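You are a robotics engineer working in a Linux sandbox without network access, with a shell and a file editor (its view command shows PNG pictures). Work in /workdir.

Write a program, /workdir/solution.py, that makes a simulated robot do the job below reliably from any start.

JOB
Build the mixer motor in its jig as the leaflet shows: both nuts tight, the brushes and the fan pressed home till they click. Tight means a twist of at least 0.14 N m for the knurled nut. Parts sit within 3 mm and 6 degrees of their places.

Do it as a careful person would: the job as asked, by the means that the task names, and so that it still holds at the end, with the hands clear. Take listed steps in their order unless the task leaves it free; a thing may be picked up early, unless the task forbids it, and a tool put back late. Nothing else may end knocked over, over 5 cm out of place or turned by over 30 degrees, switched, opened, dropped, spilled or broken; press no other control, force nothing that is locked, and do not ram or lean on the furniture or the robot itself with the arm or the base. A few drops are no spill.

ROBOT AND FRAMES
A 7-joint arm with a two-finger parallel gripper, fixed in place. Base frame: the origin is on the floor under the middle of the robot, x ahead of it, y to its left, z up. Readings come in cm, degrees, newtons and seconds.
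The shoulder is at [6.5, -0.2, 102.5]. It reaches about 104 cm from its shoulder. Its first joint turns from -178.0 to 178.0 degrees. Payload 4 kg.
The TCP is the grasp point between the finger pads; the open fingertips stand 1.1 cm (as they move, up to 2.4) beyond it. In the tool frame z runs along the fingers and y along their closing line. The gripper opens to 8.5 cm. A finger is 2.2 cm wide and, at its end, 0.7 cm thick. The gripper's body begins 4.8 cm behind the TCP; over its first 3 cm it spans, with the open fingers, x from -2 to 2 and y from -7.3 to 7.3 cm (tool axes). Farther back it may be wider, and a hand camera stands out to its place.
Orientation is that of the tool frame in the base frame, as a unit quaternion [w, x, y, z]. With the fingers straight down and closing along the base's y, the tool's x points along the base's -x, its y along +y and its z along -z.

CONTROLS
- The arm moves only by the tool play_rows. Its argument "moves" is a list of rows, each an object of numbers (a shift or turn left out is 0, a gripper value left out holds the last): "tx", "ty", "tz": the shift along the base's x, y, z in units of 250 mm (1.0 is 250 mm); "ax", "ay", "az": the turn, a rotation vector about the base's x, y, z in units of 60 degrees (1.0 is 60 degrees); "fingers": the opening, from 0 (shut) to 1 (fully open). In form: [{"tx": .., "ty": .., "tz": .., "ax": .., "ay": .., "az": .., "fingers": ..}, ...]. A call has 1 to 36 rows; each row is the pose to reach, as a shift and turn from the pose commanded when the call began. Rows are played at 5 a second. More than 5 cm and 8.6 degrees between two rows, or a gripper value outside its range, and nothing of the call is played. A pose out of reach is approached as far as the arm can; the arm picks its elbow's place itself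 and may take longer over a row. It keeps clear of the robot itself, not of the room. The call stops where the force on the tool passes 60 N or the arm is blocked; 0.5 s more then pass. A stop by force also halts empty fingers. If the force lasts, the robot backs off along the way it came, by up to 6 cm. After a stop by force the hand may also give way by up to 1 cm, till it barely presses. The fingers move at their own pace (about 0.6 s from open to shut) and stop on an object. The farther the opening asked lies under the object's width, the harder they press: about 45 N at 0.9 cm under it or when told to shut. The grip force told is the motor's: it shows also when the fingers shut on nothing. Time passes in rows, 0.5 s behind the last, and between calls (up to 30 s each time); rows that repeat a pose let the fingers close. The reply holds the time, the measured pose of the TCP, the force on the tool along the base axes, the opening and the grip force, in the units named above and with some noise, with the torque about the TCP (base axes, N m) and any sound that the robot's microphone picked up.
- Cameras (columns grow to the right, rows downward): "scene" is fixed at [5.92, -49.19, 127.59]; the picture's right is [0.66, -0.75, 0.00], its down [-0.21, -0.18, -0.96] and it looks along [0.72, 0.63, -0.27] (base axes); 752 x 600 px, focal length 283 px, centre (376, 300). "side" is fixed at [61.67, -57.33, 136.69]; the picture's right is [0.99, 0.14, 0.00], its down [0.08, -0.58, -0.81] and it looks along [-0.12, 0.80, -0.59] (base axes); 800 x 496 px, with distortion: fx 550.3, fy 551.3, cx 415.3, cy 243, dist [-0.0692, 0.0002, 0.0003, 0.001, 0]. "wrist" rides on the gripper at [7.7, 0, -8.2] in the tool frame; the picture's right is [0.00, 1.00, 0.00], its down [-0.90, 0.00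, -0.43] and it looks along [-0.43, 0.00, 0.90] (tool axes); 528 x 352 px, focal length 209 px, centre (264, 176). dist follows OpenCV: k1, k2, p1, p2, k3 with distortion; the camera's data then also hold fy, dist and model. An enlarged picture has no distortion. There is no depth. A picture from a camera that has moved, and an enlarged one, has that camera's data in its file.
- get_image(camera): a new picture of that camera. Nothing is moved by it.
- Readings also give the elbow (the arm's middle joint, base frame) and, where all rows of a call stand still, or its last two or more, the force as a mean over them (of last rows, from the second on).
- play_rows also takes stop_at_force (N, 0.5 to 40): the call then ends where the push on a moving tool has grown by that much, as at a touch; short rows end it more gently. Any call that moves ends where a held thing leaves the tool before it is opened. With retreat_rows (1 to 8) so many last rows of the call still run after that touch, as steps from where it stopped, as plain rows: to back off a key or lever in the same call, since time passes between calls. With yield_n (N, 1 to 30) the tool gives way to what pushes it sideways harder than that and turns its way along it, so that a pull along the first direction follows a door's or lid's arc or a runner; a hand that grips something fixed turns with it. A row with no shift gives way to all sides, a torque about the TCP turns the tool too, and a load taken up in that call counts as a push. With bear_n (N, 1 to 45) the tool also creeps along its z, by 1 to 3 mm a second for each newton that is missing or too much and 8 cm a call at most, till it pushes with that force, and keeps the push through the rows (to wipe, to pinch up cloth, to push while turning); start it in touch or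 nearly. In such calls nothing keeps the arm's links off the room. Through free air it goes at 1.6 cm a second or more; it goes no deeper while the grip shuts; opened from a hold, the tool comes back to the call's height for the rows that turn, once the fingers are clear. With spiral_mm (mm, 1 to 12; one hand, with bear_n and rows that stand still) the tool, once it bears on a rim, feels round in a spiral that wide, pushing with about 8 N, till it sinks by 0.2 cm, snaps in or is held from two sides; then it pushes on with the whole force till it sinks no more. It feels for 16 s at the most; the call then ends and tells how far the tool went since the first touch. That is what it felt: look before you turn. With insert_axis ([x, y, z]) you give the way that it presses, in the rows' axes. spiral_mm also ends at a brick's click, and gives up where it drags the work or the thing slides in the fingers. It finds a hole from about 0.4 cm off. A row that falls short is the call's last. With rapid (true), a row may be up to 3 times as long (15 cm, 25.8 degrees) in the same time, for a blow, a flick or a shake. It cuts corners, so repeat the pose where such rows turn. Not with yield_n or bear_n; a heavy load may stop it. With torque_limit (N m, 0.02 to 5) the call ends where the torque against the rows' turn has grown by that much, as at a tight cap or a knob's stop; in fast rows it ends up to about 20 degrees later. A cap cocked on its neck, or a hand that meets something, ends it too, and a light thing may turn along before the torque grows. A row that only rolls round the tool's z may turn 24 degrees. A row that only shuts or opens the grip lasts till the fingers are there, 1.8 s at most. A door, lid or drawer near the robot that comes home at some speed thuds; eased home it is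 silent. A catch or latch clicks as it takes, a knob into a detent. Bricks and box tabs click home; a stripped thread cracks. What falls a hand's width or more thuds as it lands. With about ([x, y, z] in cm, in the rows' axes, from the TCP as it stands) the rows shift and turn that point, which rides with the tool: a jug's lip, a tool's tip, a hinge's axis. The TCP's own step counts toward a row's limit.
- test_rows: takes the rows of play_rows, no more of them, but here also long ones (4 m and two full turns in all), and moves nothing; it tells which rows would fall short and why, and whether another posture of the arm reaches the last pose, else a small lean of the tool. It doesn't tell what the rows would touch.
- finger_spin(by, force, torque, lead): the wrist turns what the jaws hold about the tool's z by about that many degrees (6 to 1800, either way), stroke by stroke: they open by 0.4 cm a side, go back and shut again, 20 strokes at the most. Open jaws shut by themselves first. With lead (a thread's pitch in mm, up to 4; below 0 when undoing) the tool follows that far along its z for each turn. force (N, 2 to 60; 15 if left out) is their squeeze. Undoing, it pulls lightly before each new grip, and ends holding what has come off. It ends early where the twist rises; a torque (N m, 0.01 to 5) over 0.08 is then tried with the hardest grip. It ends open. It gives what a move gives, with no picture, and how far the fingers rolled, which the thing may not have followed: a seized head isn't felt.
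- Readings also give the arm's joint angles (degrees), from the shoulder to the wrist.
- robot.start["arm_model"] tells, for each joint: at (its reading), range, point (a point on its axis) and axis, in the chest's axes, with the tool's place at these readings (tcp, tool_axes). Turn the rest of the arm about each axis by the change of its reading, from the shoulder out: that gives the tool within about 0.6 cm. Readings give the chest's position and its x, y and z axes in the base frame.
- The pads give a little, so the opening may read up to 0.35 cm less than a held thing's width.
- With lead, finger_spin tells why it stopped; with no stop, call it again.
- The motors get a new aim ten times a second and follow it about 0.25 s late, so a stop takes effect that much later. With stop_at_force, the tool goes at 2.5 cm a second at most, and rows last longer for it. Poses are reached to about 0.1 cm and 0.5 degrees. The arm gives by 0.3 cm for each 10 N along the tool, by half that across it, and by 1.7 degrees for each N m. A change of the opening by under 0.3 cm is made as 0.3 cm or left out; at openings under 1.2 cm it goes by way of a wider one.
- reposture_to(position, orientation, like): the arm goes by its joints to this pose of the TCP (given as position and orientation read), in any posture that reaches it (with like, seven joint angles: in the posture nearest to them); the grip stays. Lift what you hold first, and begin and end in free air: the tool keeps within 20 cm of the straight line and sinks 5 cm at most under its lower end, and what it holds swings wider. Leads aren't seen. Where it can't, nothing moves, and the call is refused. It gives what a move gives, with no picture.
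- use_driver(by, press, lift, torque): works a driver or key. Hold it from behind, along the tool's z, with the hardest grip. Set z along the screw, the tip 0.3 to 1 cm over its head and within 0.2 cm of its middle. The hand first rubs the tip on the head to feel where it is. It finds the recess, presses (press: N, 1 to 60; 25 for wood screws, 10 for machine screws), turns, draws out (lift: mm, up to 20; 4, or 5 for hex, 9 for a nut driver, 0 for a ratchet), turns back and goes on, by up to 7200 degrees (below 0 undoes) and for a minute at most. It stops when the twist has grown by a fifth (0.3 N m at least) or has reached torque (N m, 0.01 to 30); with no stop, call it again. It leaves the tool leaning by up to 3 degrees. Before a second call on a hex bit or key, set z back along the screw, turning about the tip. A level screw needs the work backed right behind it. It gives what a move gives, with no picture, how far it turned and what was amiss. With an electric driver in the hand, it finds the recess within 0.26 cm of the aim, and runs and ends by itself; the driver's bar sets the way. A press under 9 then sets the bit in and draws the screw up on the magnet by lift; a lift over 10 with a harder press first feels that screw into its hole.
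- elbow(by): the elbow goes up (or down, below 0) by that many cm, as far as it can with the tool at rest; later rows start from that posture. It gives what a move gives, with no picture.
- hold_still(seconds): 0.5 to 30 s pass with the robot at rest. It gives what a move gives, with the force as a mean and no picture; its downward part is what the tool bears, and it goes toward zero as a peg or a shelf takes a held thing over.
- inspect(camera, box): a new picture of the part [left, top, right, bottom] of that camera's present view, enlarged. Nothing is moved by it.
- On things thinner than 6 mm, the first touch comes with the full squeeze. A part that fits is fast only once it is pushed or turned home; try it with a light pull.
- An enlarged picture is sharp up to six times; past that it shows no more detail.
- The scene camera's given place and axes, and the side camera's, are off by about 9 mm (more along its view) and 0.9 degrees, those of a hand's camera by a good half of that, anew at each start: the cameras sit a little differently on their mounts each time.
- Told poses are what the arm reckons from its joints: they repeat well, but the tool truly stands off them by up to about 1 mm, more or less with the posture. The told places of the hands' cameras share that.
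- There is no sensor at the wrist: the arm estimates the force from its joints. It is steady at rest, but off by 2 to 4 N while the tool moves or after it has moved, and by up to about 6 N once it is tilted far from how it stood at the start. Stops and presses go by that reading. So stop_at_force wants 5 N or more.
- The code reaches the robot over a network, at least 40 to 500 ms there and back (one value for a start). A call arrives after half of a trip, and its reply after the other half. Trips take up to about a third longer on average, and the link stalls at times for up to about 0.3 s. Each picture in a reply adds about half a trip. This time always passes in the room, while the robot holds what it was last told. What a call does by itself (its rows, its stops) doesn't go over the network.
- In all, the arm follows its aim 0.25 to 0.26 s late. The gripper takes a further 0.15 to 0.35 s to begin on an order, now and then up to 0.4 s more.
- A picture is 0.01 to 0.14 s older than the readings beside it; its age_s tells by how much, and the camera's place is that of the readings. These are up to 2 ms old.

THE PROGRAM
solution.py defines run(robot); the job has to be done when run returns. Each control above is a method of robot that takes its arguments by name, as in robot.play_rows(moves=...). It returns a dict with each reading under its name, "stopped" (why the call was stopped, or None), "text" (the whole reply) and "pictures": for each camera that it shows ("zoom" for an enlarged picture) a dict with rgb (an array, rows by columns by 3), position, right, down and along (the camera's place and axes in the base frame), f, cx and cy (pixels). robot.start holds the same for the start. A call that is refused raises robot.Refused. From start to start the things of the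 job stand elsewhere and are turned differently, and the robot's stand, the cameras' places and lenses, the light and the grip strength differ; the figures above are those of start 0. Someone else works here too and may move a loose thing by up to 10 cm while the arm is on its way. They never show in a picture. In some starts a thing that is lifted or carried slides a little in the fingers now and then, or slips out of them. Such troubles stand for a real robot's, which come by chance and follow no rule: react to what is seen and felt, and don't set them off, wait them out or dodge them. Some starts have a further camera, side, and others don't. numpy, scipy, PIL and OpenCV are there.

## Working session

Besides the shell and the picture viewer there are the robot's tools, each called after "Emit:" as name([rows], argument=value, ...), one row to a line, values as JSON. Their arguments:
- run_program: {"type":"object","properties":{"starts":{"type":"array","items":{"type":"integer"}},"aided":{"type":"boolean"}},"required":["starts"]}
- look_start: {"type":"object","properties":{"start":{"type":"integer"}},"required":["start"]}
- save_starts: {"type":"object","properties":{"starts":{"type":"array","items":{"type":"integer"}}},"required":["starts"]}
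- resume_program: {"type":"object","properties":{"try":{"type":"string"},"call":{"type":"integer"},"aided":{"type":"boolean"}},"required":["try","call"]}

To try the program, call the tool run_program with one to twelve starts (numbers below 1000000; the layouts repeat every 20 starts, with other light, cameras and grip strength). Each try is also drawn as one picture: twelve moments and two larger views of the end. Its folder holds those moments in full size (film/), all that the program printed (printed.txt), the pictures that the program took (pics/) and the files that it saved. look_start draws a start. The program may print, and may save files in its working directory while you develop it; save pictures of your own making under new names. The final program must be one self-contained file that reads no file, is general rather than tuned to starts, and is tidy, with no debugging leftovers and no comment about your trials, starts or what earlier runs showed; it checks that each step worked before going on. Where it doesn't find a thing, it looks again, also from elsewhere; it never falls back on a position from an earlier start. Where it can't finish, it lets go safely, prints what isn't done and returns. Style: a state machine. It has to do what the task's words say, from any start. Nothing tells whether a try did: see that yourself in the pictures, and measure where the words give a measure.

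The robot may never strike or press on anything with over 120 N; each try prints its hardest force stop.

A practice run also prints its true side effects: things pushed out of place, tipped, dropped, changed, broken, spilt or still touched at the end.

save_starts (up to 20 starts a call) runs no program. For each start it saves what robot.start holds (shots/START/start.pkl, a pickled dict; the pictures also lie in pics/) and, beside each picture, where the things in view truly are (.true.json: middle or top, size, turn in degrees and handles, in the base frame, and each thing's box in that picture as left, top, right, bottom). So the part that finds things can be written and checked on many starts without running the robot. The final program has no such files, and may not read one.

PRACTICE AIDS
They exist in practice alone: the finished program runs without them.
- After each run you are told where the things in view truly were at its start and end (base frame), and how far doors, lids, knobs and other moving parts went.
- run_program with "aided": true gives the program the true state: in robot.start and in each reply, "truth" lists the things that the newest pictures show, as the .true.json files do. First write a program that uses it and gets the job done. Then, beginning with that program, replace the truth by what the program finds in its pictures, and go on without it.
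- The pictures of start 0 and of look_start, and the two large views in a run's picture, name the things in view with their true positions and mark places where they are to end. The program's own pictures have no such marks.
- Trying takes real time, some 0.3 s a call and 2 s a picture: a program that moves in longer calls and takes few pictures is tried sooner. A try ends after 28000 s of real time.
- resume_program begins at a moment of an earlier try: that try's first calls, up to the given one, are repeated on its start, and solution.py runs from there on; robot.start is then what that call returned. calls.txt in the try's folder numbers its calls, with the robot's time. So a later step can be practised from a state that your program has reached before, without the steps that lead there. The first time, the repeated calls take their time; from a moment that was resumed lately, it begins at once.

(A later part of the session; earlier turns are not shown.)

```bash
cd /workdir && cat src/30* src/40*
```

```text
# ---------------------------------------------------------------- fitting solids to pictures

class View:
    """A picture of the hand camera, with the pose and opening that the hand had."""

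    def __init__(self, picture, tool, opening, eye):
        self.rgb = np.ascontiguousarray(picture["rgb"][..., :3])
        self.f, self.centre = picture["f"], np.array([picture["cx"], picture["cy"]]) - 0.5
        self.tool, self.opening, self.eye = tool, opening, eye
        self.size = np.array(self.rgb.shape[1::-1])
        self.floor = 0.35 * float(self.rgb.mean()) + 5
        self.blurred, self.fields = {}, {}

    @property
    def camera(self):
        return self.tool @ self.eye.mount

    def pixels(self, local):
        return local[..., :2] / np.maximum(local[..., 2:], 1e-3) * self.f + self.centre

    def project(self, points):
        return self.pixels(carry(inv(self.camera), points))

    def holds(self, pixels, margin=3):
        return ((pixels > margin) & (pixels < self.size - 1 - margin)).all(-1)

    def smooth(self, blur):
        if blur not in self.blurred:
            if len(self.blurred) > 2:
                self.blurred.clear()
            self.blurred[blur] = cv2.GaussianBlur(self.rgb.astype(np.float32), (0, 0), blur)
        return self.blurred[blur]

    def sample(self, pixels, blur):
        grid = pixels.astype(np.float32)
        return cv2.remap(self.smooth(blur), grid[..., 0], grid[..., 1], cv2.INTER_LINEAR,
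                         borderMode=cv2.BORDER_REPLICATE)

    def edge_field(self, pixel):
        """Edge directions as doubled angles, in cells of about this many pixels."""
        shrink = 2 ** (max(0, round(2 * math.log2(pixel))) / 2)
        if shrink not in self.fields:
            small = cv2.resize(self.smooth(0.4 * shrink + 0.4), None, fx=1 / shrink, fy=1 / shrink,
                               interpolation=cv2.INTER_LINEAR)
            level = cv2.blur(small.mean(-1), (3, 3))[..., None] + self.floor
            gx, gy = (cv2.Sobel(small, cv2.CV_32F, *d, scale=0.25) / level for d in ((1, 0), (0, 1)))
            xx, yy, xy = (gx * gx).sum(-1), (gy * gy).sum(-1), (gx * gy).sum(-1)
            field = np.dstack([xx - yy, 2 * xy]) / (xx + yy + 0.12 ** 2)[..., None]
            self.fields[shrink] = cv2.GaussianBlur(field, (0, 0), 0.7)
        return self.fields[shrink], shrink

    def behind_hand(self, points):
        """Which points (in the tool's frame) the fingers may hide."""
        low, high, _ = hand_boxes(self.opening)
        eye = self.eye.mount[:3, 3]
        enter, leave = ray_span(eye, (points - eye)[:, None], low[SEEN_BOXES] - self.eye.doubt,
                                high[SEEN_BOXES] + self.eye.doubt)
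        return ((enter < leave) & (enter > 0) & (enter < 1)).any(1)

    def visible(self, solid, placed, others=()):
        """The contour points of a solid that this picture shows."""
        eye = self.camera[:3, 3]
        local_eye = carry(inv(placed), eye)
        edges = solid.contours(local_eye)
        edges = edges[self.holds(self.project(carry(placed, edges[:, :3])))]
        edges = edges[~self.behind_hand(carry(inv(self.tool) @ placed, edges[:, :3]))]
        edges = edges[~solid.hides(edges[:, :3] + 1.5 * solid.cell * edges[:, 6:], local_eye)]
        for other, at in others:
            lifted = carry(inv(at) @ placed, edges[:, :3] + 0.08 * edges[:, 6:])
            edges = edges[~other.hides(lifted, carry(inv(at), eye))]
        return edges


class Trace:
    """The contour of a solid in one view, and the picture's edges that lie beside it."""

    def __init__(self, view, edges, to_camera, reach):
        self.view, self.edges, self.points = view, edges, edges[:, :3]
        local = carry(to_camera, self.points)
        self.origin = view.pixels(local)
        along = view.pixels(local + 0.01 * edges[:, 3:6] @ to_camera[:3, :3].T) - self.origin
        along /= np.linalg.norm(along, axis=1, keepdims=True) + 1e-12
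        self.normal = along[:, ::-1] * (1, -1)
        self.scale = view.f / np.median(local[:, 2])
        step = max(1.0, reach * self.scale / 16)
        count = max(4, math.ceil(reach * self.scale / step))
        self.offsets = np.arange(-count - 2, count + 3) * step
        line = self.origin[:, None] + self.offsets[:, None] * self.normal[:, None]
        blur = round(0.8 * step * 2) / 2
        left, mid, right = (view.sample(line + k * 1.5 * step * along[:, None], blur) for k in (-1, 0, 1))
        mean = (left + mid + right) / 3
        level = mean[:, 1:-1].mean(-1) + view.floor
        across = np.linalg.norm(mean[:, 2:] - mean[:, :-2], axis=-1) / level
        lengthwise = np.linalg.norm(right - left, axis=-1)[:, 1:-1] / 1.5 / level
        before, here, after = across[:, :-2], across[:, 1:-1], across[:, 2:]
        power = np.maximum(here - lengthwise[:, 1:-1], 0) ** 2
        self.strength = np.where((here > before) & (here >= after), power / (power + 0.06 ** 2), 0)
        bend = np.minimum(before - 2 * here + after, -1e-9)
        self.found = self.offsets[2:-2] + step * np.clip(0.5 * (before - after) / bend, -0.5, 0.5)

    def place(self, to_camera):
        return ((self.view.pixels(carry(to_camera, self.points)) - self.origin) * self.normal).sum(1)

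    def match(self, place, spread):
        """For each point the way to its likeliest edge (cm), and that edge's weight."""
        gap = (self.found - place[:, None]) / self.scale
        spread = max(spread, 0.8 / self.scale)
        weight = self.strength * np.exp(-0.5 * (gap / spread) ** 2)
        best = (np.arange(len(gap)), weight.argmax(1))
        return gap[best], weight[best]


def align(sights, sigma, reach, start=None, finest=0.022):
    """Fit parameters with a prior of spread `sigma`, so that solids lie on the edges of pictures.

    A sight is (view, solid, function from the parameters to the solid's pose, what may hide it).
    Returns the parameters and the share of the contour that found an edge.
    """
    sigma = np.asarray(sigma, float)
    x = np.zeros(len(sigma)) if start is None else np.array(start, float)
    spread, traces = reach / 2, []
    while True:
        traces = []
        for view, solid, placing, others in sights:
            edges = view.visible(solid, placing(x), others)
            if len(edges) > 8:
                traces.append((Trace(view, edges, inv(view.camera) @ placing(x), 2.5 * spread), placing))
        if not traces:
            return x, 0.0
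        frames = [inv(trace.view.camera) for trace, _ in traces]
        for _ in range(6):
            rows, gaps, weights = [], [], []
            for (trace, placing), frame in zip(traces, frames):
                place = trace.place(frame @ placing(x))
                gap, weight = trace.match(place, spread)
                rows.append(np.stack([trace.place(frame @ placing(x + d)) - place
                                      for d in np.eye(len(x)) * 1e-3], 1) / (1e-3 * trace.scale))
                gaps.append(gap)
                weights.append(weight)
            rows, gaps, weights = np.vstack(rows), np.concatenate(gaps), np.concatenate(weights)
            trust = weights / (3 * spread) ** 2
            normal = rows.T @ (rows * trust[:, None]) + np.diag(sigma ** -2)
            x = x + np.linalg.solve(normal, rows.T @ (gaps * trust) - x / sigma ** 2)
        if spread <= finest:
            return x, float(weights.mean())
        spread = max(finest, spread * 0.55)


def sweep(solid, placed, offsets, views, grain, others=(), most=160):
    """How well the solid's contour lies on edges when it is moved by each of the offsets."""
    total, count = np.zeros(len(offsets)), 0.0
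    for view in views:
        edges = view.visible(solid, placed, others)
        if len(edges) < 12:
            continue
        weight = len(edges)
        edges = edges[np.linspace(0, len(edges) - 1, min(most, len(edges))).astype(int)]
        frame = inv(view.camera)
        local = carry(frame @ placed, edges[:, :3])
        along = view.pixels(local + 0.01 * edges[:, 3:6] @ (frame @ placed)[:3, :3].T) - view.pixels(local)
        angle = 2 * np.arctan2(along[:, 1], along[:, 0])
        field, shrink = view.edge_field(0.7 * grain * view.f / np.median(local[:, 2]))
        moved = local.astype(np.float32) + (offsets @ frame[:3, :3].T).astype(np.float32)[:, None]
        grid = ((view.pixels(moved) + 0.5) / shrink - 0.5).astype(np.float32)
        found = cv2.remap(field, grid[..., 0], grid[..., 1], cv2.INTER_LINEAR)
        total -= weight * (found[..., 0] @ np.cos(angle) + found[..., 1] @ np.sin(angle)) / len(edges)
        count += weight
    return total / max(count, 1)


def lattice(reach, grain, depth=0.0):
    across = np.arange(-round(reach / grain), round(reach / grain) + 1) * grain
    up = np.arange(-round(depth / grain), round(depth / grain) + 1) * grain
    return np.stack(np.meshgrid(across, across, up), -1).reshape(-1, 3)


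def search(solid, guess, views, reach, grain, yaws=(0,), depth=0.0, others=()):
    """The best pose among shifts of the guess and turns about the vertical, and its score."""
    offsets, best = lattice(reach, grain, depth), (guess, -1.0)
    for yaw in yaws:
        placed = pose(guess[:3, 3], turn(Z, yaw) @ guess[:3, :3])
        scores = sweep(solid, placed, offsets, views, grain, others)
        if scores.max() > best[1]:
            best = (pose(offsets[scores.argmax()]) @ placed, float(scores.max()))
    return best


def nudged(placed, six, pivot=(0, 0, 0)):
    """A pose shifted along and turned about the outer frame's axes, round a point of its own."""
    point = carry(placed, pivot)
    return pose(point) @ twist(six) @ pose(-point) @ placed


def refine(solid, guess, views, sigma, reach, others=()):
    def placing(x):
        return nudged(guess, x, solid.middle)
    x, share = align([(view, solid, placing, others) for view in views], sigma, reach)
    return placing(x), share


# ---------------------------------------------------------------- the arm

FULL_OPEN = 8.5


class Trouble(Exception):
    """Something went otherwise than planned; the state machine looks again."""


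class Eye:
    """Where the hand camera sits on the tool: as told, and as calibrated."""

    def __init__(self, told):
        self.told, self.mount, self.doubt = told, told, 1.0


def camera_pose(picture):
    axes = np.column_stack([picture["right"], picture["down"], picture["along"]])
    return pose(picture["position"], Rotation.from_matrix(axes).as_matrix())


class Arm:
    def __init__(self, robot):
        self.robot = robot
        self.read(robot.start)
        self.aim, self.asked = self.tool, self.opening
        model, chest = robot.start["arm_model"], np.array(robot.start["chest position"])
        points = np.array(model["point"]) + chest
        self.shoulder = np.r_[points[0, :2], points[1, 2]]
        self.upper_arm = np.linalg.norm(points[3] - points[1])
        self.forearm = np.linalg.norm(points[5] - points[3])
        self.hand = np.linalg.norm(np.array(model["tcp"]) + chest - points[5])
        self.lens = robot.start["pictures"]["wrist"]
        self.eye = Eye(inv(self.tool) @ camera_pose(self.lens))
        self.mounts = []

    def read(self, reply):
        w, x, y, z = reply["orientation"]
        self.tool = pose(reply["position"], Rotation.from_quat([x, y, z, w]).as_matrix())
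        self.force, self.torque = np.array(reply["ft_force"]), np.array(reply["torque"])
        self.opening, self.joints = reply["width"], reply["joint angles"]
        self.stopped, self.text = reply["stopped"], reply["text"]
        return reply

    # -- what the arm can reach

    def polar(self, tool):
        """Bearing, distance and height round the shoulder, then the tool's lean (two numbers) and roll."""
        offset = tool[:3, 3] - self.shoulder
        local = turn(Z, -heading(offset)) @ tool[:3, :3]
        lean = swing(-Z, local[:, 2])
        return np.r_[heading(offset), np.hypot(*offset[:2]), tool[2, 3], rotvec(lean)[:2], heading(lean.T @ local[:, 0])]

    def from_polar(self, polar):
        bearing, distance, height, lean_x, lean_y, roll = polar
        lean = Rotation.from_rotvec([lean_x, lean_y, 0], degrees=True).as_matrix()
        position = np.r_[(self.shoulder + turn(Z, bearing) @ X * distance)[:2], height]
        return pose(position, turn(Z, bearing) @ lean @ tool_down(roll))

    def posture(self, tool):
        """How much reach is to spare (cm), and the wrist's three angles with the elbow up."""
        offset = tool[:3, 3] - self.hand * tool[:3, 2] - self.shoulder
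        length, a, b = np.linalg.norm(offset), self.upper_arm, self.forearm
        spare = min(a + b - 0.6 - length, length - 27, np.hypot(*offset[:2]) - 20)
        bend = math.degrees(math.acos(np.clip((b * b + length * length - a * a) / (2 * b * length), -1, 1)))
        droop = bend - math.degrees(math.asin(offset[2] / length))
        local = (turn(Z, heading(offset)) @ turn(Y, droop - 90) @ tool_down(0)).T @ tool[:3, :3]
        twist_in, fold = heading(-local[:, 2]), between(local[:, 2], Z)
        if abs(twist_in) > 90:
            twist_in, fold = wrap(twist_in + 180), -fold
        roll = heading((turn(Z, twist_in) @ turn(Y, -fold)).T @ local[:, 0])
        return min(spare, (114 - abs(fold)) / 3), twist_in, fold, roll

    def reaches(self, tool, spare=0.0):
        return self.posture(tool)[0] >= spare

    # -- moving

    def play(self, poses, opening=None, base=None, **options):
        """Play poses as rows. They count from the measured pose unless `base` is given."""
        base = self.tool if base is None else base
        if opening is not None:
            self.asked = float(np.clip(opening, 0, FULL_OPEN))
        for first in range(0, len(poses), 36):
            rows = []
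            for p in poses[first:first + 36]:
                numbers = np.r_[(p[:3, 3] - base[:3, 3]) / 25, rotvec(p @ inv(base)) / 60]
                rows.append(dict(zip(("tx", "ty", "tz", "ax", "ay", "az"), map(float, numbers))))
                if opening is not None:
                    rows[-1]["fingers"] = self.asked / FULL_OPEN
                if len(rows) > 1 and np.linalg.norm(numbers[3:]) > 2.9:
                    break
            self.read(self.robot.play_rows(moves=rows, **options))
            base = self.aim = self.tool if self.stopped else poses[first + len(rows) - 1]
            if self.stopped:
                return False
            if len(rows) < len(poses[first:first + 36]):
                return self.play(poses[first + len(rows):], None, base, **options)
        return True

    @staticmethod
    def line(start, goal, step=4.0, angle=7.5):
        count = max(1, math.ceil(apart(start, goal) / step), math.ceil(np.linalg.norm(rotvec(goal @ inv(start))) / angle))
        return [blend(start, goal, (i + 1) / count) for i in range(count)]

    def go(self, goal, step=4.0, opening=None, **options):
        return self.play(self.line(self.tool, goal, step), opening, **options)

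    def push(self, offset, step=0.2, **options):
        """Move the commanded pose on by an offset, whatever the tool has met."""
        return self.play(self.line(self.aim, pose(offset) @ self.aim, step), base=self.aim, **options)

    def set_fingers(self, opening):
        self.play([self.aim], opening, base=self.aim)

    # -- seeing

    def look(self, box):
        picture = self.robot.inspect(camera="wrist", box=[int(round(b)) for b in box])["pictures"]["zoom"]
        camera = camera_pose(picture)
        self.mounts.append(inv(self.tool) @ camera)
        return View(picture, camera @ inv(self.eye.told), self.opening, self.eye)

    def look_at(self, points, margin=0.6):
        """An enlarged picture that takes in these points."""
        height, width = self.lens["rgb"].shape[:2]
        local = carry(inv(self.tool @ self.eye.mount), points)
        depth = np.maximum(local[:, 2:], 3.0)
        pixels = local[:, :2] / depth * self.lens["f"] + (self.lens["cx"], self.lens["cy"])
        pixels = np.clip(pixels, 0, (width, height))
        rim = margin * self.lens["f"] / depth.min()
        share = np.clip(((np.ptp(pixels, axis=0) + 2 * rim) / (width, height)).max(), 1 / 6, 0.9)
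        size = share * np.array([width, height])
        corner = np.clip((pixels.min(0) + pixels.max(0) - size) / 2, 0, (width, height) - size)
        return self.look(np.r_[corner, corner + size])
```

```bash
cd /workdir && cat src/45* src/50* src/60*
```

```text
# ---------------------------------------------------------------- what stands on the bench, and ways past it

class Thing:
    def __init__(self, kind, placed):
        self.kind, self.pose, self.fitted = kind, placed, False

    @property
    def solid(self):
        return SOLIDS[self.kind]

    @property
    def skin(self):
        return carry(self.pose, self.solid.skin)

    @property
    def centre(self):
        return carry(self.pose, self.solid.middle)


class Bench:
    def __init__(self, height):
        self.height, self.things = height, []

    def all(self, kind):
        return [thing for thing in self.things if thing.kind == kind]

    def screens(self, near, *ignored):
        """The things that may hide something near this point."""
        return [(thing.solid, thing.pose) for thing in self.things
                if thing not in ignored and np.linalg.norm(thing.centre - near) < thing.solid.size + 16]


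class Room:
    """The free space over the bench, with some things left out and perhaps a load in the hand."""

    def __init__(self, bench, *ignored, load=None):
        self.height, self.load = bench.height, load
        self.points = np.vstack([thing.skin for thing in bench.things if thing not in ignored] + [np.full((1, 3), 1e3)])
        self.tree = cKDTree(self.points)

    def hand_gap(self, tool, opening, most=3.0):
        return hand_gap(tool, opening, self.points, most)

    def gap(self, tool, opening, most=3.0):
        gap = min(self.hand_gap(tool, opening, most), hand_lowest(tool, opening) - self.height)
        if self.load is not None:
            points = carry(tool, self.load)
            gap = min(gap, points[:, 2].min() - self.height, self.tree.query(points, distance_upper_bound=most)[0].min())
        return gap


def strain(arm, tool):
    """What a pose costs the arm: little in the middle of its range, infinity beyond it."""
    spare, polar = arm.posture(tool)[0], arm.polar(tool)
    if spare < 0 or abs(polar[5]) > 163 or abs(polar[0]) > 112:
        return math.inf
    return max(0, 3 - spare) / 3 + (polar[5] / 150) ** 4


def eased(arm, start, goal, pace):
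    """Poses from one polar pose to another, gently started and ended."""
    way = goal - start
    shift_rows = np.linalg.norm([math.radians(way[0]) * max(start[1], goal[1]), way[1], way[2]]) / pace
    turn_rows = (abs(way[0] + way[5]) + np.hypot(*way[3:5]) * (1 + abs(way[5]) / 90)) / 7.5
    rows = max(shift_rows, turn_rows)
    if rows < 0.005:
        return []
    steps = np.r_[0.3, 0.7, np.ones(max(0, math.ceil(rows - 2))), 0.7, 0.3] if rows > 1 else np.ones(2)
    return [arm.from_polar(start + way * share) for share in np.cumsum(steps) / steps.sum()]


def raised(arm, polar, level):
    """The polar pose at this height, drawn in as far as the arm needs."""
    polar = polar.copy()
    polar[2] = level
    for change in sorted(np.arange(-16, 13, 1.0), key=abs):
        if arm.reaches(arm.from_polar(polar + np.eye(6)[1] * change), 0.2):
            return polar + np.eye(6)[1] * change
    return polar


def route(arm, room, goal, opening, pace=4.0):
    """A path to the goal that keeps clear of everything: direct, or else over the top."""
    start, end = arm.polar(arm.tool), arm.polar(goal)
    if abs(start[5]) > 120 and start[5] * arm.joints[6] > 0 and abs(arm.joints[6]) > 120:
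        start[5] -= 360 * np.sign(start[5])
    first, last = room.gap(arm.tool, opening), room.gap(goal, opening)

    def leg(a, b, most):
        """By how much a leg lacks the gap that it needs: `most`, or less near a tight end of the way."""
        checked, slack = eased(arm, a, b, 1.2), 0.0
        if not all(arm.reaches(tool, -0.3) for tool in checked[::3]):
            return -5.0
        for tool in checked:
            need = min(most, first - 0.15 + 0.2 * apart(tool, arm.tool), last - 0.15 + 0.2 * apart(tool, goal))
            slack = min(slack, room.gap(tool, opening, max(need, 0) + 0.1) - need)
        return slack

    if min(first, last) > 1 and leg(start, end, 2.2) >= 0:
        return eased(arm, start, end, pace)
    best, best_slack = None, -math.inf
    for level in max(start[2], end[2]) + np.arange(0, 40, 3.0):
        up, over = raised(arm, start, level), raised(arm, end, level)
        for corners in ([start, up, over, end],
                        [start, up, np.r_[up[0], min(up[1], 52), level, 0, 0, up[5]],
                         np.r_[over[0], min(over[1], 52), level, 0, 0, over[5]], over, end]):
            needs = [min(first, 0.8) - 0.15] + [2.2] * (len(corners) - 3) + [min(last, 0.8) - 0.15]
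            worst = min(leg(a, b, need) for a, b, need in zip(corners, corners[1:], needs))
            if worst > best_slack + 0.05 or worst >= 0:
                best, best_slack = corners, worst
            if worst >= 0:
                break
        if best_slack >= 0:
            break
    if best_slack < -0.6:
        raise Trouble("no free way for the arm")
    return [tool for a, b in zip(best, best[1:]) for tool in eased(arm, a, b, pace)]


# ---------------------------------------------------------------- survey and calibration

def blue_mask(rgb):
    r, g, b = np.moveaxis(rgb.astype(np.float32) + 3, -1, 0)
    return (b > 1.25 * r) & (b > 1.04 * g)


def wood_mask(rgb):
    r, g, b = np.moveaxis(cv2.blur(rgb, (3, 3)).astype(np.float32) + 3, -1, 0)
    return (r > 1.45 * b) & (g > 0.68 * r) & (g > 1.2 * b)


def on_plane(view, pixels, height):
    camera = view.camera
    rays = np.c_[(pixels - view.centre) / view.f, np.ones(len(pixels))] @ camera[:3, :3].T
    return camera[:3, 3] + rays * (height - camera[2, 3]) / np.minimum(rays[:, 2:], -1e-3)


def table_height(views):
    """The height at which the views agree best on the marks of the blue table top."""
    marks = []
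    for view in views:
        grey = np.log(view.smooth(1.5).sum(-1) + 10)
        table = cv2.blur(blue_mask(view.rgb).astype(np.float32), (21, 21)) > 0.8
        marks.append(np.where(table, np.clip(grey - cv2.GaussianBlur(grey, (0, 0), 6), -0.1, 0.1), 0).astype(np.float32))
    pixels = np.stack(np.meshgrid(np.arange(4, views[0].size[0], 6), np.arange(4, views[0].size[1], 6)), -1).reshape(-1, 2)
    heights = views[0].camera[2, 3] - np.arange(22, 65, 0.4)
    scores = np.zeros(len(heights))
    for i, view in enumerate(views):
        own = marks[i][pixels[:, 1], pixels[:, 0]]
        spots = pixels[own != 0]
        for other, mark in zip(views[i + 1:i + 4], marks[i + 1:i + 4]):
            if len(spots) > 50 and apart(other.tool, view.tool) > 5:
                grid = np.stack([other.project(on_plane(view, spots, z)) for z in heights]).astype(np.float32)
                scores += cv2.remap(mark, grid[..., 0], grid[..., 1], cv2.INTER_LINEAR) @ own[own != 0]
    return float(heights[scores.argmax()])


def find_jig(views, table):
    """The best match to the jig among the patches of bare wood."""
    best = (None, 0.0)
    for view in views:
        for patch in cv2.findContours(wood_mask(view.rgb).astype(np.uint8), cv2.RETR_EXTERNAL, cv2.CHAIN_APPROX_SIMPLE)[0]:
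            outline = on_plane(view, patch[:, 0].astype(float), table + 1.5)[:, :2].astype(np.float32)
            (x, y), (length, width), angle = cv2.minAreaRect(outline)
            if length < width:
                length, width, angle = width, length, angle + 90
            if abs(length - 15.5) < 3 and abs(width - 10.5) < 3:
                found = search(SOLIDS["jig"], pose((x, y, table), turn(Z, angle)), [view], 1.8, 0.3, (-3, 0, 3), 1.8)
                best = max(best, found, key=lambda pair: pair[1])
    return best[0]


def calibrate(eye, views, jig):
    """Set the camera's mount so that all views agree on the jig. Returns the jig's pose and the misfit."""
    solid = SOLIDS["jig"]
    marks = np.array([(a * 6.5, b * 4, 1.8) for a in (1, -1) for b in (1, -1)] + [(*at, 1.8) for at in FEET])
    seen = []
    for view in views:
        placed, _ = search(solid, jig, [view], 2.4, 0.3, (-2.5, 0, 2.5), 2.1)
        placed, share = refine(solid, placed, [view], (1, 1, 1, 1.5, 1.5, 2), 0.5)
        if share > 0.4:
            seen.append((view, view.project(carry(placed, marks))))
    if len(seen) < 5:
        return jig, math.inf
    sigma = np.array([0.6, 0.6, 0.9, 0.6, 0.6, 0.6, 3, 3, 3, 5])

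    def unpack(x):
        return eye.told @ twist(x[:6]), nudged(jig, np.r_[x[6:9], 0, 0, x[9]])

    def misfits(x):
        mount, placed = unpack(x)
        local = [carry(inv(view.tool @ mount) @ placed, marks) for view, _ in seen]
        return np.concatenate([((view.pixels(p) - pixels) * p[:, 2:] / view.f).ravel() for (view, pixels), p in zip(seen, local)])

    x = least_squares(lambda x: np.r_[misfits(x) / 0.08, x / sigma], np.zeros(10), loss="soft_l1").x
    eye.mount, placed = unpack(x)
    eye.doubt = 0.25
    return placed, float(np.median(np.abs(misfits(x))))


# ---------------------------------------------------------------- the steps, and grasps that suit them

# A grip pinches a line that runs along the part's z, from z0 to z1. `yaws` are the headings of the
# hand camera in the part's frame (None: any); the pads keep above `floor`.
Grip = namedtuple("Grip", "at z0 z1 floor width yaws cost")
ACROSS = (0, 180)
ALONG = (90, 270)
ASLANT = tuple(a + b for a in ACROSS for b in (-45, -30, -15, 15, 30, 45))
GRIPS = {
    "lower bracket": [Grip(at, 13.6, 16.5, 13.4, 0.58, yaws, cost) for at in STUDS for yaws, cost in ((ALONG, 0), (None, 0.6))],
    "bearing": [Grip((0, 0), 0.25, 0.7, 0.24, 2.2, None, 0)],
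    "air baffle": [Grip((0, 0), 0.8, 1.7, 0.8, 6.1, ACROSS, 0), Grip((0, 0), 0.8, 1.7, 0.8, 6.1, ASLANT, 0.8)],
    "field coil": [Grip((0, 0), 3.8, 6.3, 3.5, 5.5, ACROSS, 0), Grip((0, 0), 3.8, 6.3, 3.5, 5.7, ASLANT, 1.5)],
    "armature": [Grip((0, 0), 11.5, 13.5, 10.9, 2.38, None, 0), Grip((0, 0), 6, 9, 3, 3.57, None, 3)],
    "sleeve": [Grip((0, 0), 2.2, 4.2, 1.2, 1.2, None, 0)],
    "upper bracket": [Grip((0, 0), 1.2, 3.1, 1.0, 6.4, ACROSS, 0)]
                     + [Grip((0, y), 1.2, 3.1, 0.8, 2.2, ALONG, 3) for y in (2.5, -2.5)],
    "nut": [Grip((0, 0), 0.7, 1.6, 0.8, 1.9, None, 0)],
    "brush": [Grip((-1.35, 0), 0, 1.4, 0.2, 1.4, ACROSS, 0)],
    "fan": [Grip((0, 0), 0, 1.2, 0.1, 5.0, None, 0)],
}

# A step brings a part to one of its `homes` in the motor's frame, going along `way` for `lead` cm from
# where it first meets the motor. It may be let go `drops` short of home. `pitch` is the range of angles
# between the fingers and the part's axis, with the best in the middle.
Step = namedtuple("Step", "title kind homes way lead drops pitch")


def turned(home, step):
    return [home @ spin(Z, angle) for angle in range(0, 360, step)]


STEPS = [
    Step("lower bracket", "lower bracket", turned(shift(), 180), -Z, 0.8, (0,), (-15, 0, 35)),
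    Step("lower bearing", "bearing", turned(shift(z=1.7), 15), -Z, 0.4, (0.16,), (30, 35, 50)),
    Step("air baffle", "air baffle", turned(shift(z=3.6), 180), -Z, 11.7, (2.0, 2.3, 2.6, 3.0), (-10, 0, 20)),
    Step("field coil", "field coil", turned(shift(z=4.27), 180), -Z, 11.5, (0,), (-10, 0, 20)),
    Step("armature", "armature", turned(shift(z=0.85), 15), -Z, 10.7, (0,), (-10, 0, 60)),
    *[Step("sleeve", "sleeve", turned(shift(x, 0, 10.55), 15), -Z, 6.15, (0, 0.5), (-10, 0, 50)) for x, _ in STUDS],
    Step("upper bracket", "upper bracket", turned(shift(z=12.4), 180), -Z, 3.7, (0,), (-10, 0, 20)),
    Step("upper bearing", "bearing", turned(shift(z=15.5), 15), -Z, 3.05, (0.16,), (0, 0, 0)),
    *[Step("nut", "nut", turned(shift(x, 0, 15.5), 15), -Z, 1.2, (1.1,), (0, 0, 0)) for x, _ in STUDS],
    *[Step("brush", "brush", [shift(0, 3.2 * side, 12.4) @ spin(Z, -90 * side)], -side * Y, 1.7, (0,), (0, 0, 0))
      for side in (1, -1)],
    Step("fan", "fan", turned(shift(z=17.05), 30), -Z, 1.5, (0,), (0, 0, 0)),
]
HOVER = 0.7
Grasp = namedtuple("Grasp", "hold grip pitch")      # `hold` is the tool's pose in the part's frame
Placing = namedtuple("Placing", "cost home drop")


def pad_corners(width):
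    tip = tip_reach(width)
    return np.array([(x, 0, z) for x in (-1.1, 1.1) for z in (tip, tip - 3.8)])


def grasps(thing, arm, table, pitches):
    """Grasps from above that keep off the table, each with what it costs at first sight."""
    up = thing.pose[2, :3]
    outward = thing.pose[:3, :3].T @ (thing.centre - arm.shoulder) * (1, 1, 0)
    level = heading(up if np.hypot(*up[:2]) > 0.15 else outward)
    for grip in GRIPS[thing.kind]:
        tip, corners = tip_reach(grip.width), pad_corners(grip.width)
        line = np.c_[np.tile(grip.at, (12, 1)), np.linspace(grip.z0, grip.z1, 12)]
        for yaw in grip.yaws or level + np.arange(0, 360, 15):
            for pitch in pitches:
                rotation = turn(Z, yaw) @ turn(Y, -pitch) @ tool_down(0)
                if rotation[:, 2] @ up > -0.45 or abs(rotation[:, 1] @ up) > 0.45:
                    continue
                for aside in (0,) if pitch == 0 and up[2] > 0.9 else (0, -0.4, 0.4, -0.7, 0.7, -0.88, 0.88):
                    hold = pose(line.mean(0) - rotation @ (aside, 0, tip - 1.4), rotation)
                    back = (table + 0.17 - hand_lowest(thing.pose @ hold, grip.width)) / -(rotation[:, 2] @ up)
                    if rotation[2, 2] < -0.2:
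                        back = max(back, (grip.floor - carry(hold, corners)[:, 2].min()) / -rotation[2, 2])
                    hold = hold @ shift(z=-max(back, 0))
                    local = carry(inv(hold), line)
                    inside = (np.abs(local[:, 0]) < 1.02) & (local[:, 2] < tip - 0.03)
                    if inside.mean() > 0.4:
                        off_centre = abs(local[inside, 0].mean())
                        yield grip.cost + 1.5 * (1 - inside.mean()) + 0.2 * off_centre, Grasp(hold, grip, pitch)


def tightness(gap, least=0.15):
    return math.inf if gap < least else 0.25 * max(0.0, 1 / gap - 1)


def open_wide(grip):
    return min(FULL_OPEN, grip.width + 1.2)


def pick_cost(thing, grasp, room):
    opening, tool = open_wide(grasp.grip), thing.pose @ grasp.hold
    if hand_gap(grasp.hold, opening, thing.solid.skin, 0.3) < 0.2:
        return math.inf
    return tightness(min(room.hand_gap(tool @ shift(z=-back), opening, 1.0) for back in (0, 2, 4.5)), 0.1)


def best_placing(arm, room, step, frame, hold, width):
    """The cheapest way to bring a part, held so, to one of the step's homes."""
    way, best = frame[:3, :3] @ step.way, Placing(math.inf, None, 0)
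    costs = [max(strain(arm, pose(-way * back) @ frame @ home @ hold) for back in (0, step.lead + HOVER)) for home in step.homes]
    for cost, index in sorted(zip(costs, range(len(costs)))):
        for drop in step.drops:
            if cost + 0.5 * (drop - step.drops[0]) < best.cost:
                tool = frame @ step.homes[index] @ hold
                gap = min(room.hand_gap(pose(-way * back) @ tool, width + 0.8, 1.0)
                          for back in np.linspace(drop + 0.12, max(step.lead, 3), 3))
                best = min(best, Placing(cost + 0.5 * (drop - step.drops[0]) + tightness(gap, 0.08), step.homes[index], drop), key=lambda p: p.cost)
    return best


def best_grasp(arm, room, thing, pitches, pitch_cost, place_cost):
    """The cheapest grasp, counting the pick and what follows it."""
    ranked = []
    for cost, grasp in grasps(thing, arm, room.height, pitches):
        tool = thing.pose @ grasp.hold
        cost += pitch_cost(grasp.pitch) + max(strain(arm, tool), strain(arm, shift(z=4) @ tool))
        if cost < math.inf:
            ranked.append((cost, grasp))
    best_cost, best = math.inf, None
    for cost, grasp in sorted(ranked, key=lambda pair: pair[0])[:400]:
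        if cost < best_cost:
            cost += pick_cost(thing, grasp, room)
        if cost < best_cost:
            cost += place_cost(grasp)
        if cost < best_cost:
            best_cost, best = cost, grasp
    return best_cost, best


def grasp_for_step(arm, room, thing, step, frame):
    least, best, most = step.pitch
    known = {}

    def place_cost(grasp):
        hold = grasp.hold
        if len(step.homes) > 2:
            hold = spin(Z, -heading(hold[:, 1])) @ hold
        key = (np.round(hold, 2) + 0.0).tobytes()
        if key not in known:
            known[key] = best_placing(arm, room, step, frame, hold, grasp.grip.width).cost
        return known[key]

    return best_grasp(arm, room, thing, range(least, most + 1, 5), lambda pitch: abs(pitch - best) / 25, place_cost)
```

```bash
cd /workdir && cat src/70* src/80*
```

```text
# ---------------------------------------------------------------- the hand at work

class Worker:
    """Looking, carrying and gripping, with a record of the bench and of what the hand holds."""

    def __init__(self, robot):
        self.arm, self.bench = Arm(robot), None
        self.held = self.grasp = self.hold = None

    def room(self, *ignored):
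        load = carry(inv(self.hold), self.held.solid.skin[::2]) if self.held else None
        return Room(self.bench, self.held, *ignored, load=load)

    def travel(self, goal, opening=None):
        """Go there past everything. The fingers narrow at the start of the way, but widen at its end."""
        arm = self.arm
        narrow = opening is not None and opening < arm.opening
        path = route(arm, self.room(), goal, opening if narrow else arm.opening, 2.5 if self.held else 4.0)
        if not arm.play(path or [goal], opening if narrow else None):
            raise Trouble("the arm was stopped on its way")
        if apart(arm.tool, goal) > 1.0:
            arm.go(goal, 2.0)
        if apart(arm.tool, goal) > 1.0:
            raise Trouble("the arm fell short")
        if opening is not None and opening > arm.opening + 0.3:
            arm.set_fingers(opening)

    def settle(self, goal, within=0.03):
        """Correct the pose until the point `within` counts for is where it should be."""
        point = carry(inv(self.hold), (0, 0, 0)) if self.held else np.zeros(3)
        for _ in range(3):
            if np.linalg.norm(carry(goal, point) - carry(self.arm.tool, point)) < within and apart(goal, self.arm.tool) < 2 * within:
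                break
            self.arm.go(goal, 0.5)

    # -- looking

    def viewpoints(self, point, distance):
        """Poses from which the hand camera has this point before it, clear of the fingers."""
        arm = self.arm
        bearing = arm.polar(pose(point))[0]
        ray = unit(arm.eye.mount[:3, :3] @ (0, -0.1, 1))
        for lean in (0, -15, -30, -45, 15):
            for roll in range(-140, 141, 35):
                rotation = arm.from_polar([bearing, 1, 0, 0, lean, roll])[:3, :3]
                yield pose(point - rotation @ (arm.eye.mount[:3, 3] + ray * distance), rotation), abs(lean) / 60

    def view_of(self, thing, earlier=(), shown=None):
        """Go where the thing shows well, from a new side, and take its picture."""
        arm, room, shown = self.arm, self.room(), shown or thing.solid
        edges = shown.contours(carry(inv(thing.pose), thing.centre + 30 * Z))[:, :3]
        points = carry(thing.pose, edges)
        middle, size = (points.min(0) + points.max(0)) / 2, np.linalg.norm(np.ptp(points, axis=0)) / 2
        screens, ranked = self.bench.screens(middle, thing), []
        for extra in (0, 4, 8, 14):
            for tool, cost in self.viewpoints(middle, 15 + 1.3 * size + extra):
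                sight = carry(tool, arm.eye.mount[:3, 3]) - middle
                cost += extra / 10 + strain(arm, tool) + apart(tool, arm.tool) / 60 + abs(arm.polar(tool)[5] - arm.polar(arm.tool)[5]) / 250
                cost += sum(max(0, 42 - between(sight, view.camera[:3, 3] - middle)) / 14 for view in earlier)
                cost += max(0, between(sight, Z) - 35) / 15
                ranked.append((cost, tool))
        best_cost, best = math.inf, None
        for cost, tool in sorted(ranked, key=lambda pair: pair[0]):
            if cost < best_cost and room.gap(tool, FULL_OPEN) > 2.5:
                hidden = np.zeros(len(points[::8]), bool)
                for solid, at in screens:
                    hidden |= solid.hides(carry(inv(at), points[::8] + 0.1 * Z), carry(inv(at) @ tool, arm.eye.mount[:3, 3]))
                if cost + 4 * hidden.mean() < best_cost:
                    best_cost, best = cost + 4 * hidden.mean(), tool
        if best is None:
            raise Trouble(f"no place from which to see the {thing.kind}")
        self.travel(best, FULL_OPEN)
        return arm.look_at(points, 2.0)

    # -- gripping

    def take(self, thing, grasp, views):
        """Pick the thing up, after a last look at it from close by."""
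        arm, opening = self.arm, open_wide(grasp.grip)
        self.travel(thing.pose @ grasp.hold @ shift(z=-4.5), opening)
        view = arm.look_at(thing.skin[::10], 0.8)
        screens = self.bench.screens(thing.centre, thing)
        placed, share = refine(thing.solid, thing.pose, [view], (0.15, 0.15, 0.02, 0.2, 0.2, 0.5), 0.3, screens)
        note("pre-grasp", thing, placed, share, [view])
        if share < 0.35:
            raise Trouble(f"the {thing.kind} is no longer there")
        thing.pose = placed
        goal = thing.pose @ grasp.hold
        if not arm.go(goal @ shift(z=-0.0), 0.4, stop_at_force=7):
            arm.go(arm.tool @ shift(z=-4), 1.0)
            raise Trouble(f"the fingers met something at the {thing.kind}")
        self.settle(goal, 0.06)
        arm.set_fingers(max(0.0, grasp.grip.width - SQUEEZE.get(thing.kind, 1.0)))
        note("closed", width=arm.opening, want=grasp.grip.width, force=arm.force, err=arm.tool[:3, 3] - goal[:3, 3])
        if not -0.5 < arm.opening - grasp.grip.width < 0.25:
            arm.set_fingers(opening)
            arm.go(arm.tool @ shift(z=-4), 1.0)
            raise Trouble(f"the fingers missed the {thing.kind}")
        hold = inv(thing.pose) @ arm.tool
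        hold = hold @ shift(y=carry(inv(hold), (*grasp.grip.at, grasp.grip.z1))[1])
        self.held, self.grasp, self.hold = thing, grasp, hold
        self.check_hold((0.08, 0.08, 0.015), 0.3)
        arm.go(shift(z=4) @ arm.tool, 0.7)

    def check_hold(self, slide=(0.03, 0.03, 0.3), tilt=2.0, view=None):
        """See how the thing lies in the fingers. `slide` is how far it may have moved along x, y and z."""
        arm, thing, grip = self.arm, self.held, self.grasp.grip
        view = view or arm.look_at(carry(arm.tool @ inv(self.hold), thing.solid.skin[::10]), 0.8)
        guess = view.tool @ inv(self.hold)
        pivot, axes = carry(guess, (*grip.at, (grip.z0 + grip.z1) / 2)), view.tool[:3, :3]

        def placing(x):
            return pose(pivot) @ twist(np.r_[x[:3], axes[:, :2] @ x[3:5] + guess[:3, 2] * x[5]]) @ pose(-pivot) @ guess

        screens = self.bench.screens(pivot, thing)
        x, share = align([(view, thing.solid, placing, screens)], (*slide, 0.4, tilt, 1.0), 0.3)
        note("in hand", thing, placing(x), share, [view], x=x)
        self.hold = inv(placing(x)) @ view.tool
        thing.pose = placing(x)
        return share

    def let_go(self):
        arm, thing = self.arm, self.held
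        thing.pose = arm.tool @ inv(self.hold)
        arm.set_fingers(min(FULL_OPEN, self.grasp.grip.width + 0.8))
        self.held = self.grasp = self.hold = None


SQUEEZE = {"air baffle": 0.6, "fan": 0.9}


# ---------------------------------------------------------------- the state machine

class Job(Worker):
    def __init__(self, robot):
        super().__init__(robot)
        self.jig = self.part = self.views = self.placing = None
        self.done = []

    @property
    def step(self):
        return STEPS[len(self.done)]

    @property
    def frame(self):
        """The motor's frame: that of the lower bracket, once it stands in the jig."""
        return self.done[0].pose if self.done else self.jig.pose @ shift(z=1.0)

    def glide(self, polar):
        arm = self.arm
        if not arm.play(eased(arm, arm.polar(arm.tool), np.array(polar, float), 4.0), FULL_OPEN):
            raise Trouble("the arm was stopped on its way")

    def survey(self):
        arm, views = self.arm, []
        level = arm.shoulder[2] + 4.5
        for bearing in range(95, -32, -18):
            self.glide([bearing, 53, level, 0, -18, 0])
            views += [arm.look(box) for box in ([132, 0, 396, 176], [132, 164, 396, 340])]
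            surveyed(self)
        self.views = views
        jig = find_jig(views, table_height(views))
        self.jig = Thing("jig", jig)
        return "calibrate"

    def calibrate(self):
        arm, views = self.arm, []
        bearing, top = arm.polar(self.jig.pose)[0], self.jig.pose[:3, 3] + 1.8 * Z
        for roll, lean, height in ((-120, (0, 0), 22), (-120, (0, 0), 36), (0, (0, 0), 36), (0, (0, 0), 22),
                                   (0, (30, 0), 21), (0, (-30, 0), 21), (0, (0, -28), 21), (120, (0, 0), 22)):
            rotation = arm.from_polar([bearing, 1, 0, *lean, roll])[:3, :3]
            self.glide(arm.polar(pose(top + rotation[:, 2] * height / rotation[2, 2], rotation)))
            views.append(arm.look_at(self.jig.skin[::20], 2.0))
        self.jig.pose, misfit = calibrate(arm.eye, views, self.jig.pose)
        self.jig.fitted = True
        self.bench = Bench(self.jig.pose[2, 3])
        self.bench.things = [self.jig] + census(self)
        note("calibrated", jig=self.jig.pose[:3, 3], misfit=misfit)
        return "locate"

    def locate(self):
        loose = [thing for thing in self.bench.all(self.step.kind) if not thing.fitted]
        thing = self.part = min(loose, key=lambda thing: np.linalg.norm(thing.centre - self.jig.centre))
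        self.views = [self.view_of(thing)]
        self.views.append(self.view_of(thing, self.views))
        screens = self.bench.screens(thing.centre, thing)
        placed, score = search(thing.solid, thing.pose, self.views, 0.6, 0.1, (0,), 0.0, screens)
        placed, share = refine(thing.solid, placed, self.views, (0.3, 0.3, 0.003, 0.02, 0.02, 3), 0.3, screens)
        note("located", thing, placed, share, self.views, score=score)
        thing.pose = placed
        return "pick"

    def pick(self):
        cost, grasp = grasp_for_step(self.arm, self.room(self.part), self.part, self.step, self.frame)
        if grasp is None:
            raise Trouble("no grasp")
        note("grasp", cost=cost, pitch=grasp.pitch, hold=grasp.hold[:3, 3], polar=self.arm.polar(self.part.pose @ grasp.hold))
        self.take(self.part, grasp, self.views)
        return "bring"

    def goal(self, short):
        """The tool's pose with the part this far short of home."""
        return self.bias @ self.frame @ pose(-self.step.way * short) @ self.placing.home @ self.hold

    @property
    def way(self):
        return self.frame[:3, :3] @ self.step.way

    def shortfall(self):
        point = carry(inv(self.hold), (0, 0, 0))
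        return float((carry(self.goal(0), point) - carry(self.arm.tool, point)) @ self.way)

    def bring(self):
        arm, step = self.arm, self.step
        self.check_hold()
        self.bias = np.eye(4)
        self.placing = best_placing(arm, self.room(), step, self.frame, self.hold, self.grasp.grip.width)
        if self.placing.home is None:
            raise Trouble("no placing")
        note("placing", cost=self.placing.cost, drop=self.placing.drop, polar=arm.polar(self.goal(0)))
        self.travel(self.goal(step.lead + HOVER))
        return "insert"

    def anchor(self, view, point, depth=6.0):
        """How the motor's parts round this point stand off their recorded places, as this view has them."""
        def moved(x):
            return pose(point) @ twist(x) @ pose(-point)

        sights = [(view, thing.solid.between(point[2] - depth - thing.pose[2, 3], 99), lambda x, at=thing.pose: moved(x) @ at,
                   self.bench.screens(point, thing)) for thing in [self.jig] + self.done]
        x, share = align(sights, (0.1, 0.1, 0.06, 0.05, 0.05, 0.3), 0.35)
        note("anchor", x=x, share=share, show=([view], [(s[1], s[2](x)) for s in sights]))
        return moved(x)

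    def aim(self):
        """Look at the part and its place together, and line them up."""
        arm, step = self.arm, self.step
        points = carry(arm.tool @ inv(self.hold), self.held.solid.skin[::10])
        self.check_hold()
        entry = carry(self.frame @ self.placing.home, (0, 0, 0)) - self.way * step.lead
        around = carry(self.frame, [(x, y, entry[2] - self.frame[2, 3]) for x in (-5, 5) for y in (-3, 3)])
        self.bias = self.anchor(arm.look_at(np.vstack([points, around]), 0.5), entry)
        errs = []
        for gap in (0.5, 0.35, 0.25, 0.2, 0.2):
            arm.go(self.goal(step.lead + gap), 0.2)
            off = carry(arm.tool @ inv(self.hold), (0, 0, 0)) - carry(self.goal(step.lead + gap) @ inv(self.hold), (0, 0, 0))
            errs.append(np.linalg.norm(np.cross(off, self.way)))
            if gap < 0.3 and errs[-1] < 0.05:
                break
        note("aimed", errs=errs)

    def feed(self, short, pace, force=7):
        """Go on until the part is this far short of home, or is really held up."""
        arm = self.arm
        for _ in range(8):
            before = self.shortfall()
            if arm.go(self.goal(short), pace, stop_at_force=force):
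                return True
            if before - self.shortfall() < 0.07:
                break
        return False

    def insert(self):
        arm, step = self.arm, self.step
        self.aim()
        if step.kind in ("nut", "brush", "fan"):
            return step.kind
        end = self.placing.drop if self.placing.drop > 0.4 else -0.4
        first = max(end, step.lead - 0.8)
        if self.feed(first, 0.1, 6) and first > end:
            self.feed(end, 0.3)
        note("inserted", short=self.shortfall(), force=arm.force, off=arm.tool[:3, 3] - self.goal(0)[:3, 3], sound=heard(arm.text))
        if step.kind == "bearing" and self.shortfall() < 0.7:
            self.bear(13)
            note("bore", short=self.shortfall(), force=arm.force)
            return "seat"
        if self.shortfall() > self.placing.drop + 0.45:
            raise Trouble("stuck")
        return "release"

    def bear(self, force, most=1.0):
        """Push on along the way with this force, or till a click is heard; then ease off."""
        arm, start, rest = self.arm, self.arm.tool, self.arm.force
        for _ in range(24):
            lacking = force + (arm.force - rest) @ self.way
            if lacking < 1 or heard(arm.text) or apart(arm.tool, start) > most:
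                break
            arm.push(self.way * min(0.3, 0.05 + lacking / 25), 0.15)
            note("push", short=apart(arm.tool, start), force=arm.force, sound=heard(arm.text))
        arm.push(self.way * min(0.0, (arm.tool[:3, 3] - arm.aim[:3, 3]) @ self.way), 0.3)
        arm.aim = arm.tool

    def seat(self):
        """Let the bearing go and press it home with the fingertips."""
        arm, thing = self.arm, self.held
        self.let_go()
        thing.pose = self.frame @ self.placing.home
        arm.go(shift(z=1.3) @ arm.tool, 0.4)
        opening = 1.1 if len(self.done) > 4 else 0.5
        arm.set_fingers(opening)
        edge = -1.1 if self.arm.tool[2, 0] > 0.2 else 0
        rotation = arm.tool[:3, :3]
        goal = pose(carry(self.bias @ thing.pose, (0, 0, 0.7)) - rotation @ (edge, 0, tip_reach(opening)), rotation)
        arm.go(shift(z=0.8) @ goal, 0.3)
        arm.go(shift(z=0.6) @ goal, 0.1)
        arm.go(shift(z=-0.2) @ goal, 0.1, stop_at_force=6)
        self.bear(30)
        note("seated", off=arm.tool[:3, 3] - goal[:3, 3])
        arm.go(shift(z=4) @ arm.tool, 0.8)
        return "verify"

    def nut(self):
        arm = self.arm
        self.feed(0.6, 0.1, 6)
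        note("nut on", short=self.shortfall(), force=arm.force)
        for _ in range(4):
            arm.read(arm.robot.finger_spin(by=900, force=15, torque=0.25, lead=1.0))
            note("spun", short=self.shortfall(), width=arm.opening, text=arm.text[-260:])
            if arm.stopped:
                break
        arm.aim = arm.tool
        return "release"

    def brush(self):
        arm = self.arm
        self.feed(-0.2, 0.1, 6)
        note("brush in", short=self.shortfall(), force=arm.force, sound=heard(arm.text))
        for _ in range(10):
            arm.push(self.way * 0.12)
            note("push", short=self.shortfall(), force=arm.force, sound=heard(arm.text), at=arm.tool[:3, 3])
            if heard(arm.text) or -arm.force @ self.way > 40:
                break
        return "release"

    fan = brush

    def release(self):
        arm, thing = self.arm, self.held
        self.let_go()
        thing.pose = self.frame @ self.placing.home
        arm.go(shift(z=4) @ arm.tool, 0.8)
        return "verify"

    def verify(self):
        thing = self.part
        views = [self.view_of(thing)]
        views.append(self.view_of(thing, views))
        for view in views:
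            view.tool = inv(self.anchor(view, thing.pose[:3, 3])) @ view.tool
        placed, share = refine(thing.solid, thing.pose, views, (0.1, 0.1, 0.2, 3, 3, 2), 0.4, self.bench.screens(thing.centre, thing))
        note("verified", thing, placed, share, views, local=(inv(self.frame) @ placed)[:3, 3], tilt=between(placed[:3, 2], Z))
        thing.pose, share = refine(thing.solid, thing.pose, views, (0.1, 0.1, 0.002, 0.02, 0.02, 1), 0.3, self.bench.screens(thing.centre, thing))
        thing.fitted = True
        self.done.append(thing)
        return "locate" if len(self.done) < len(STEPS) else None
```

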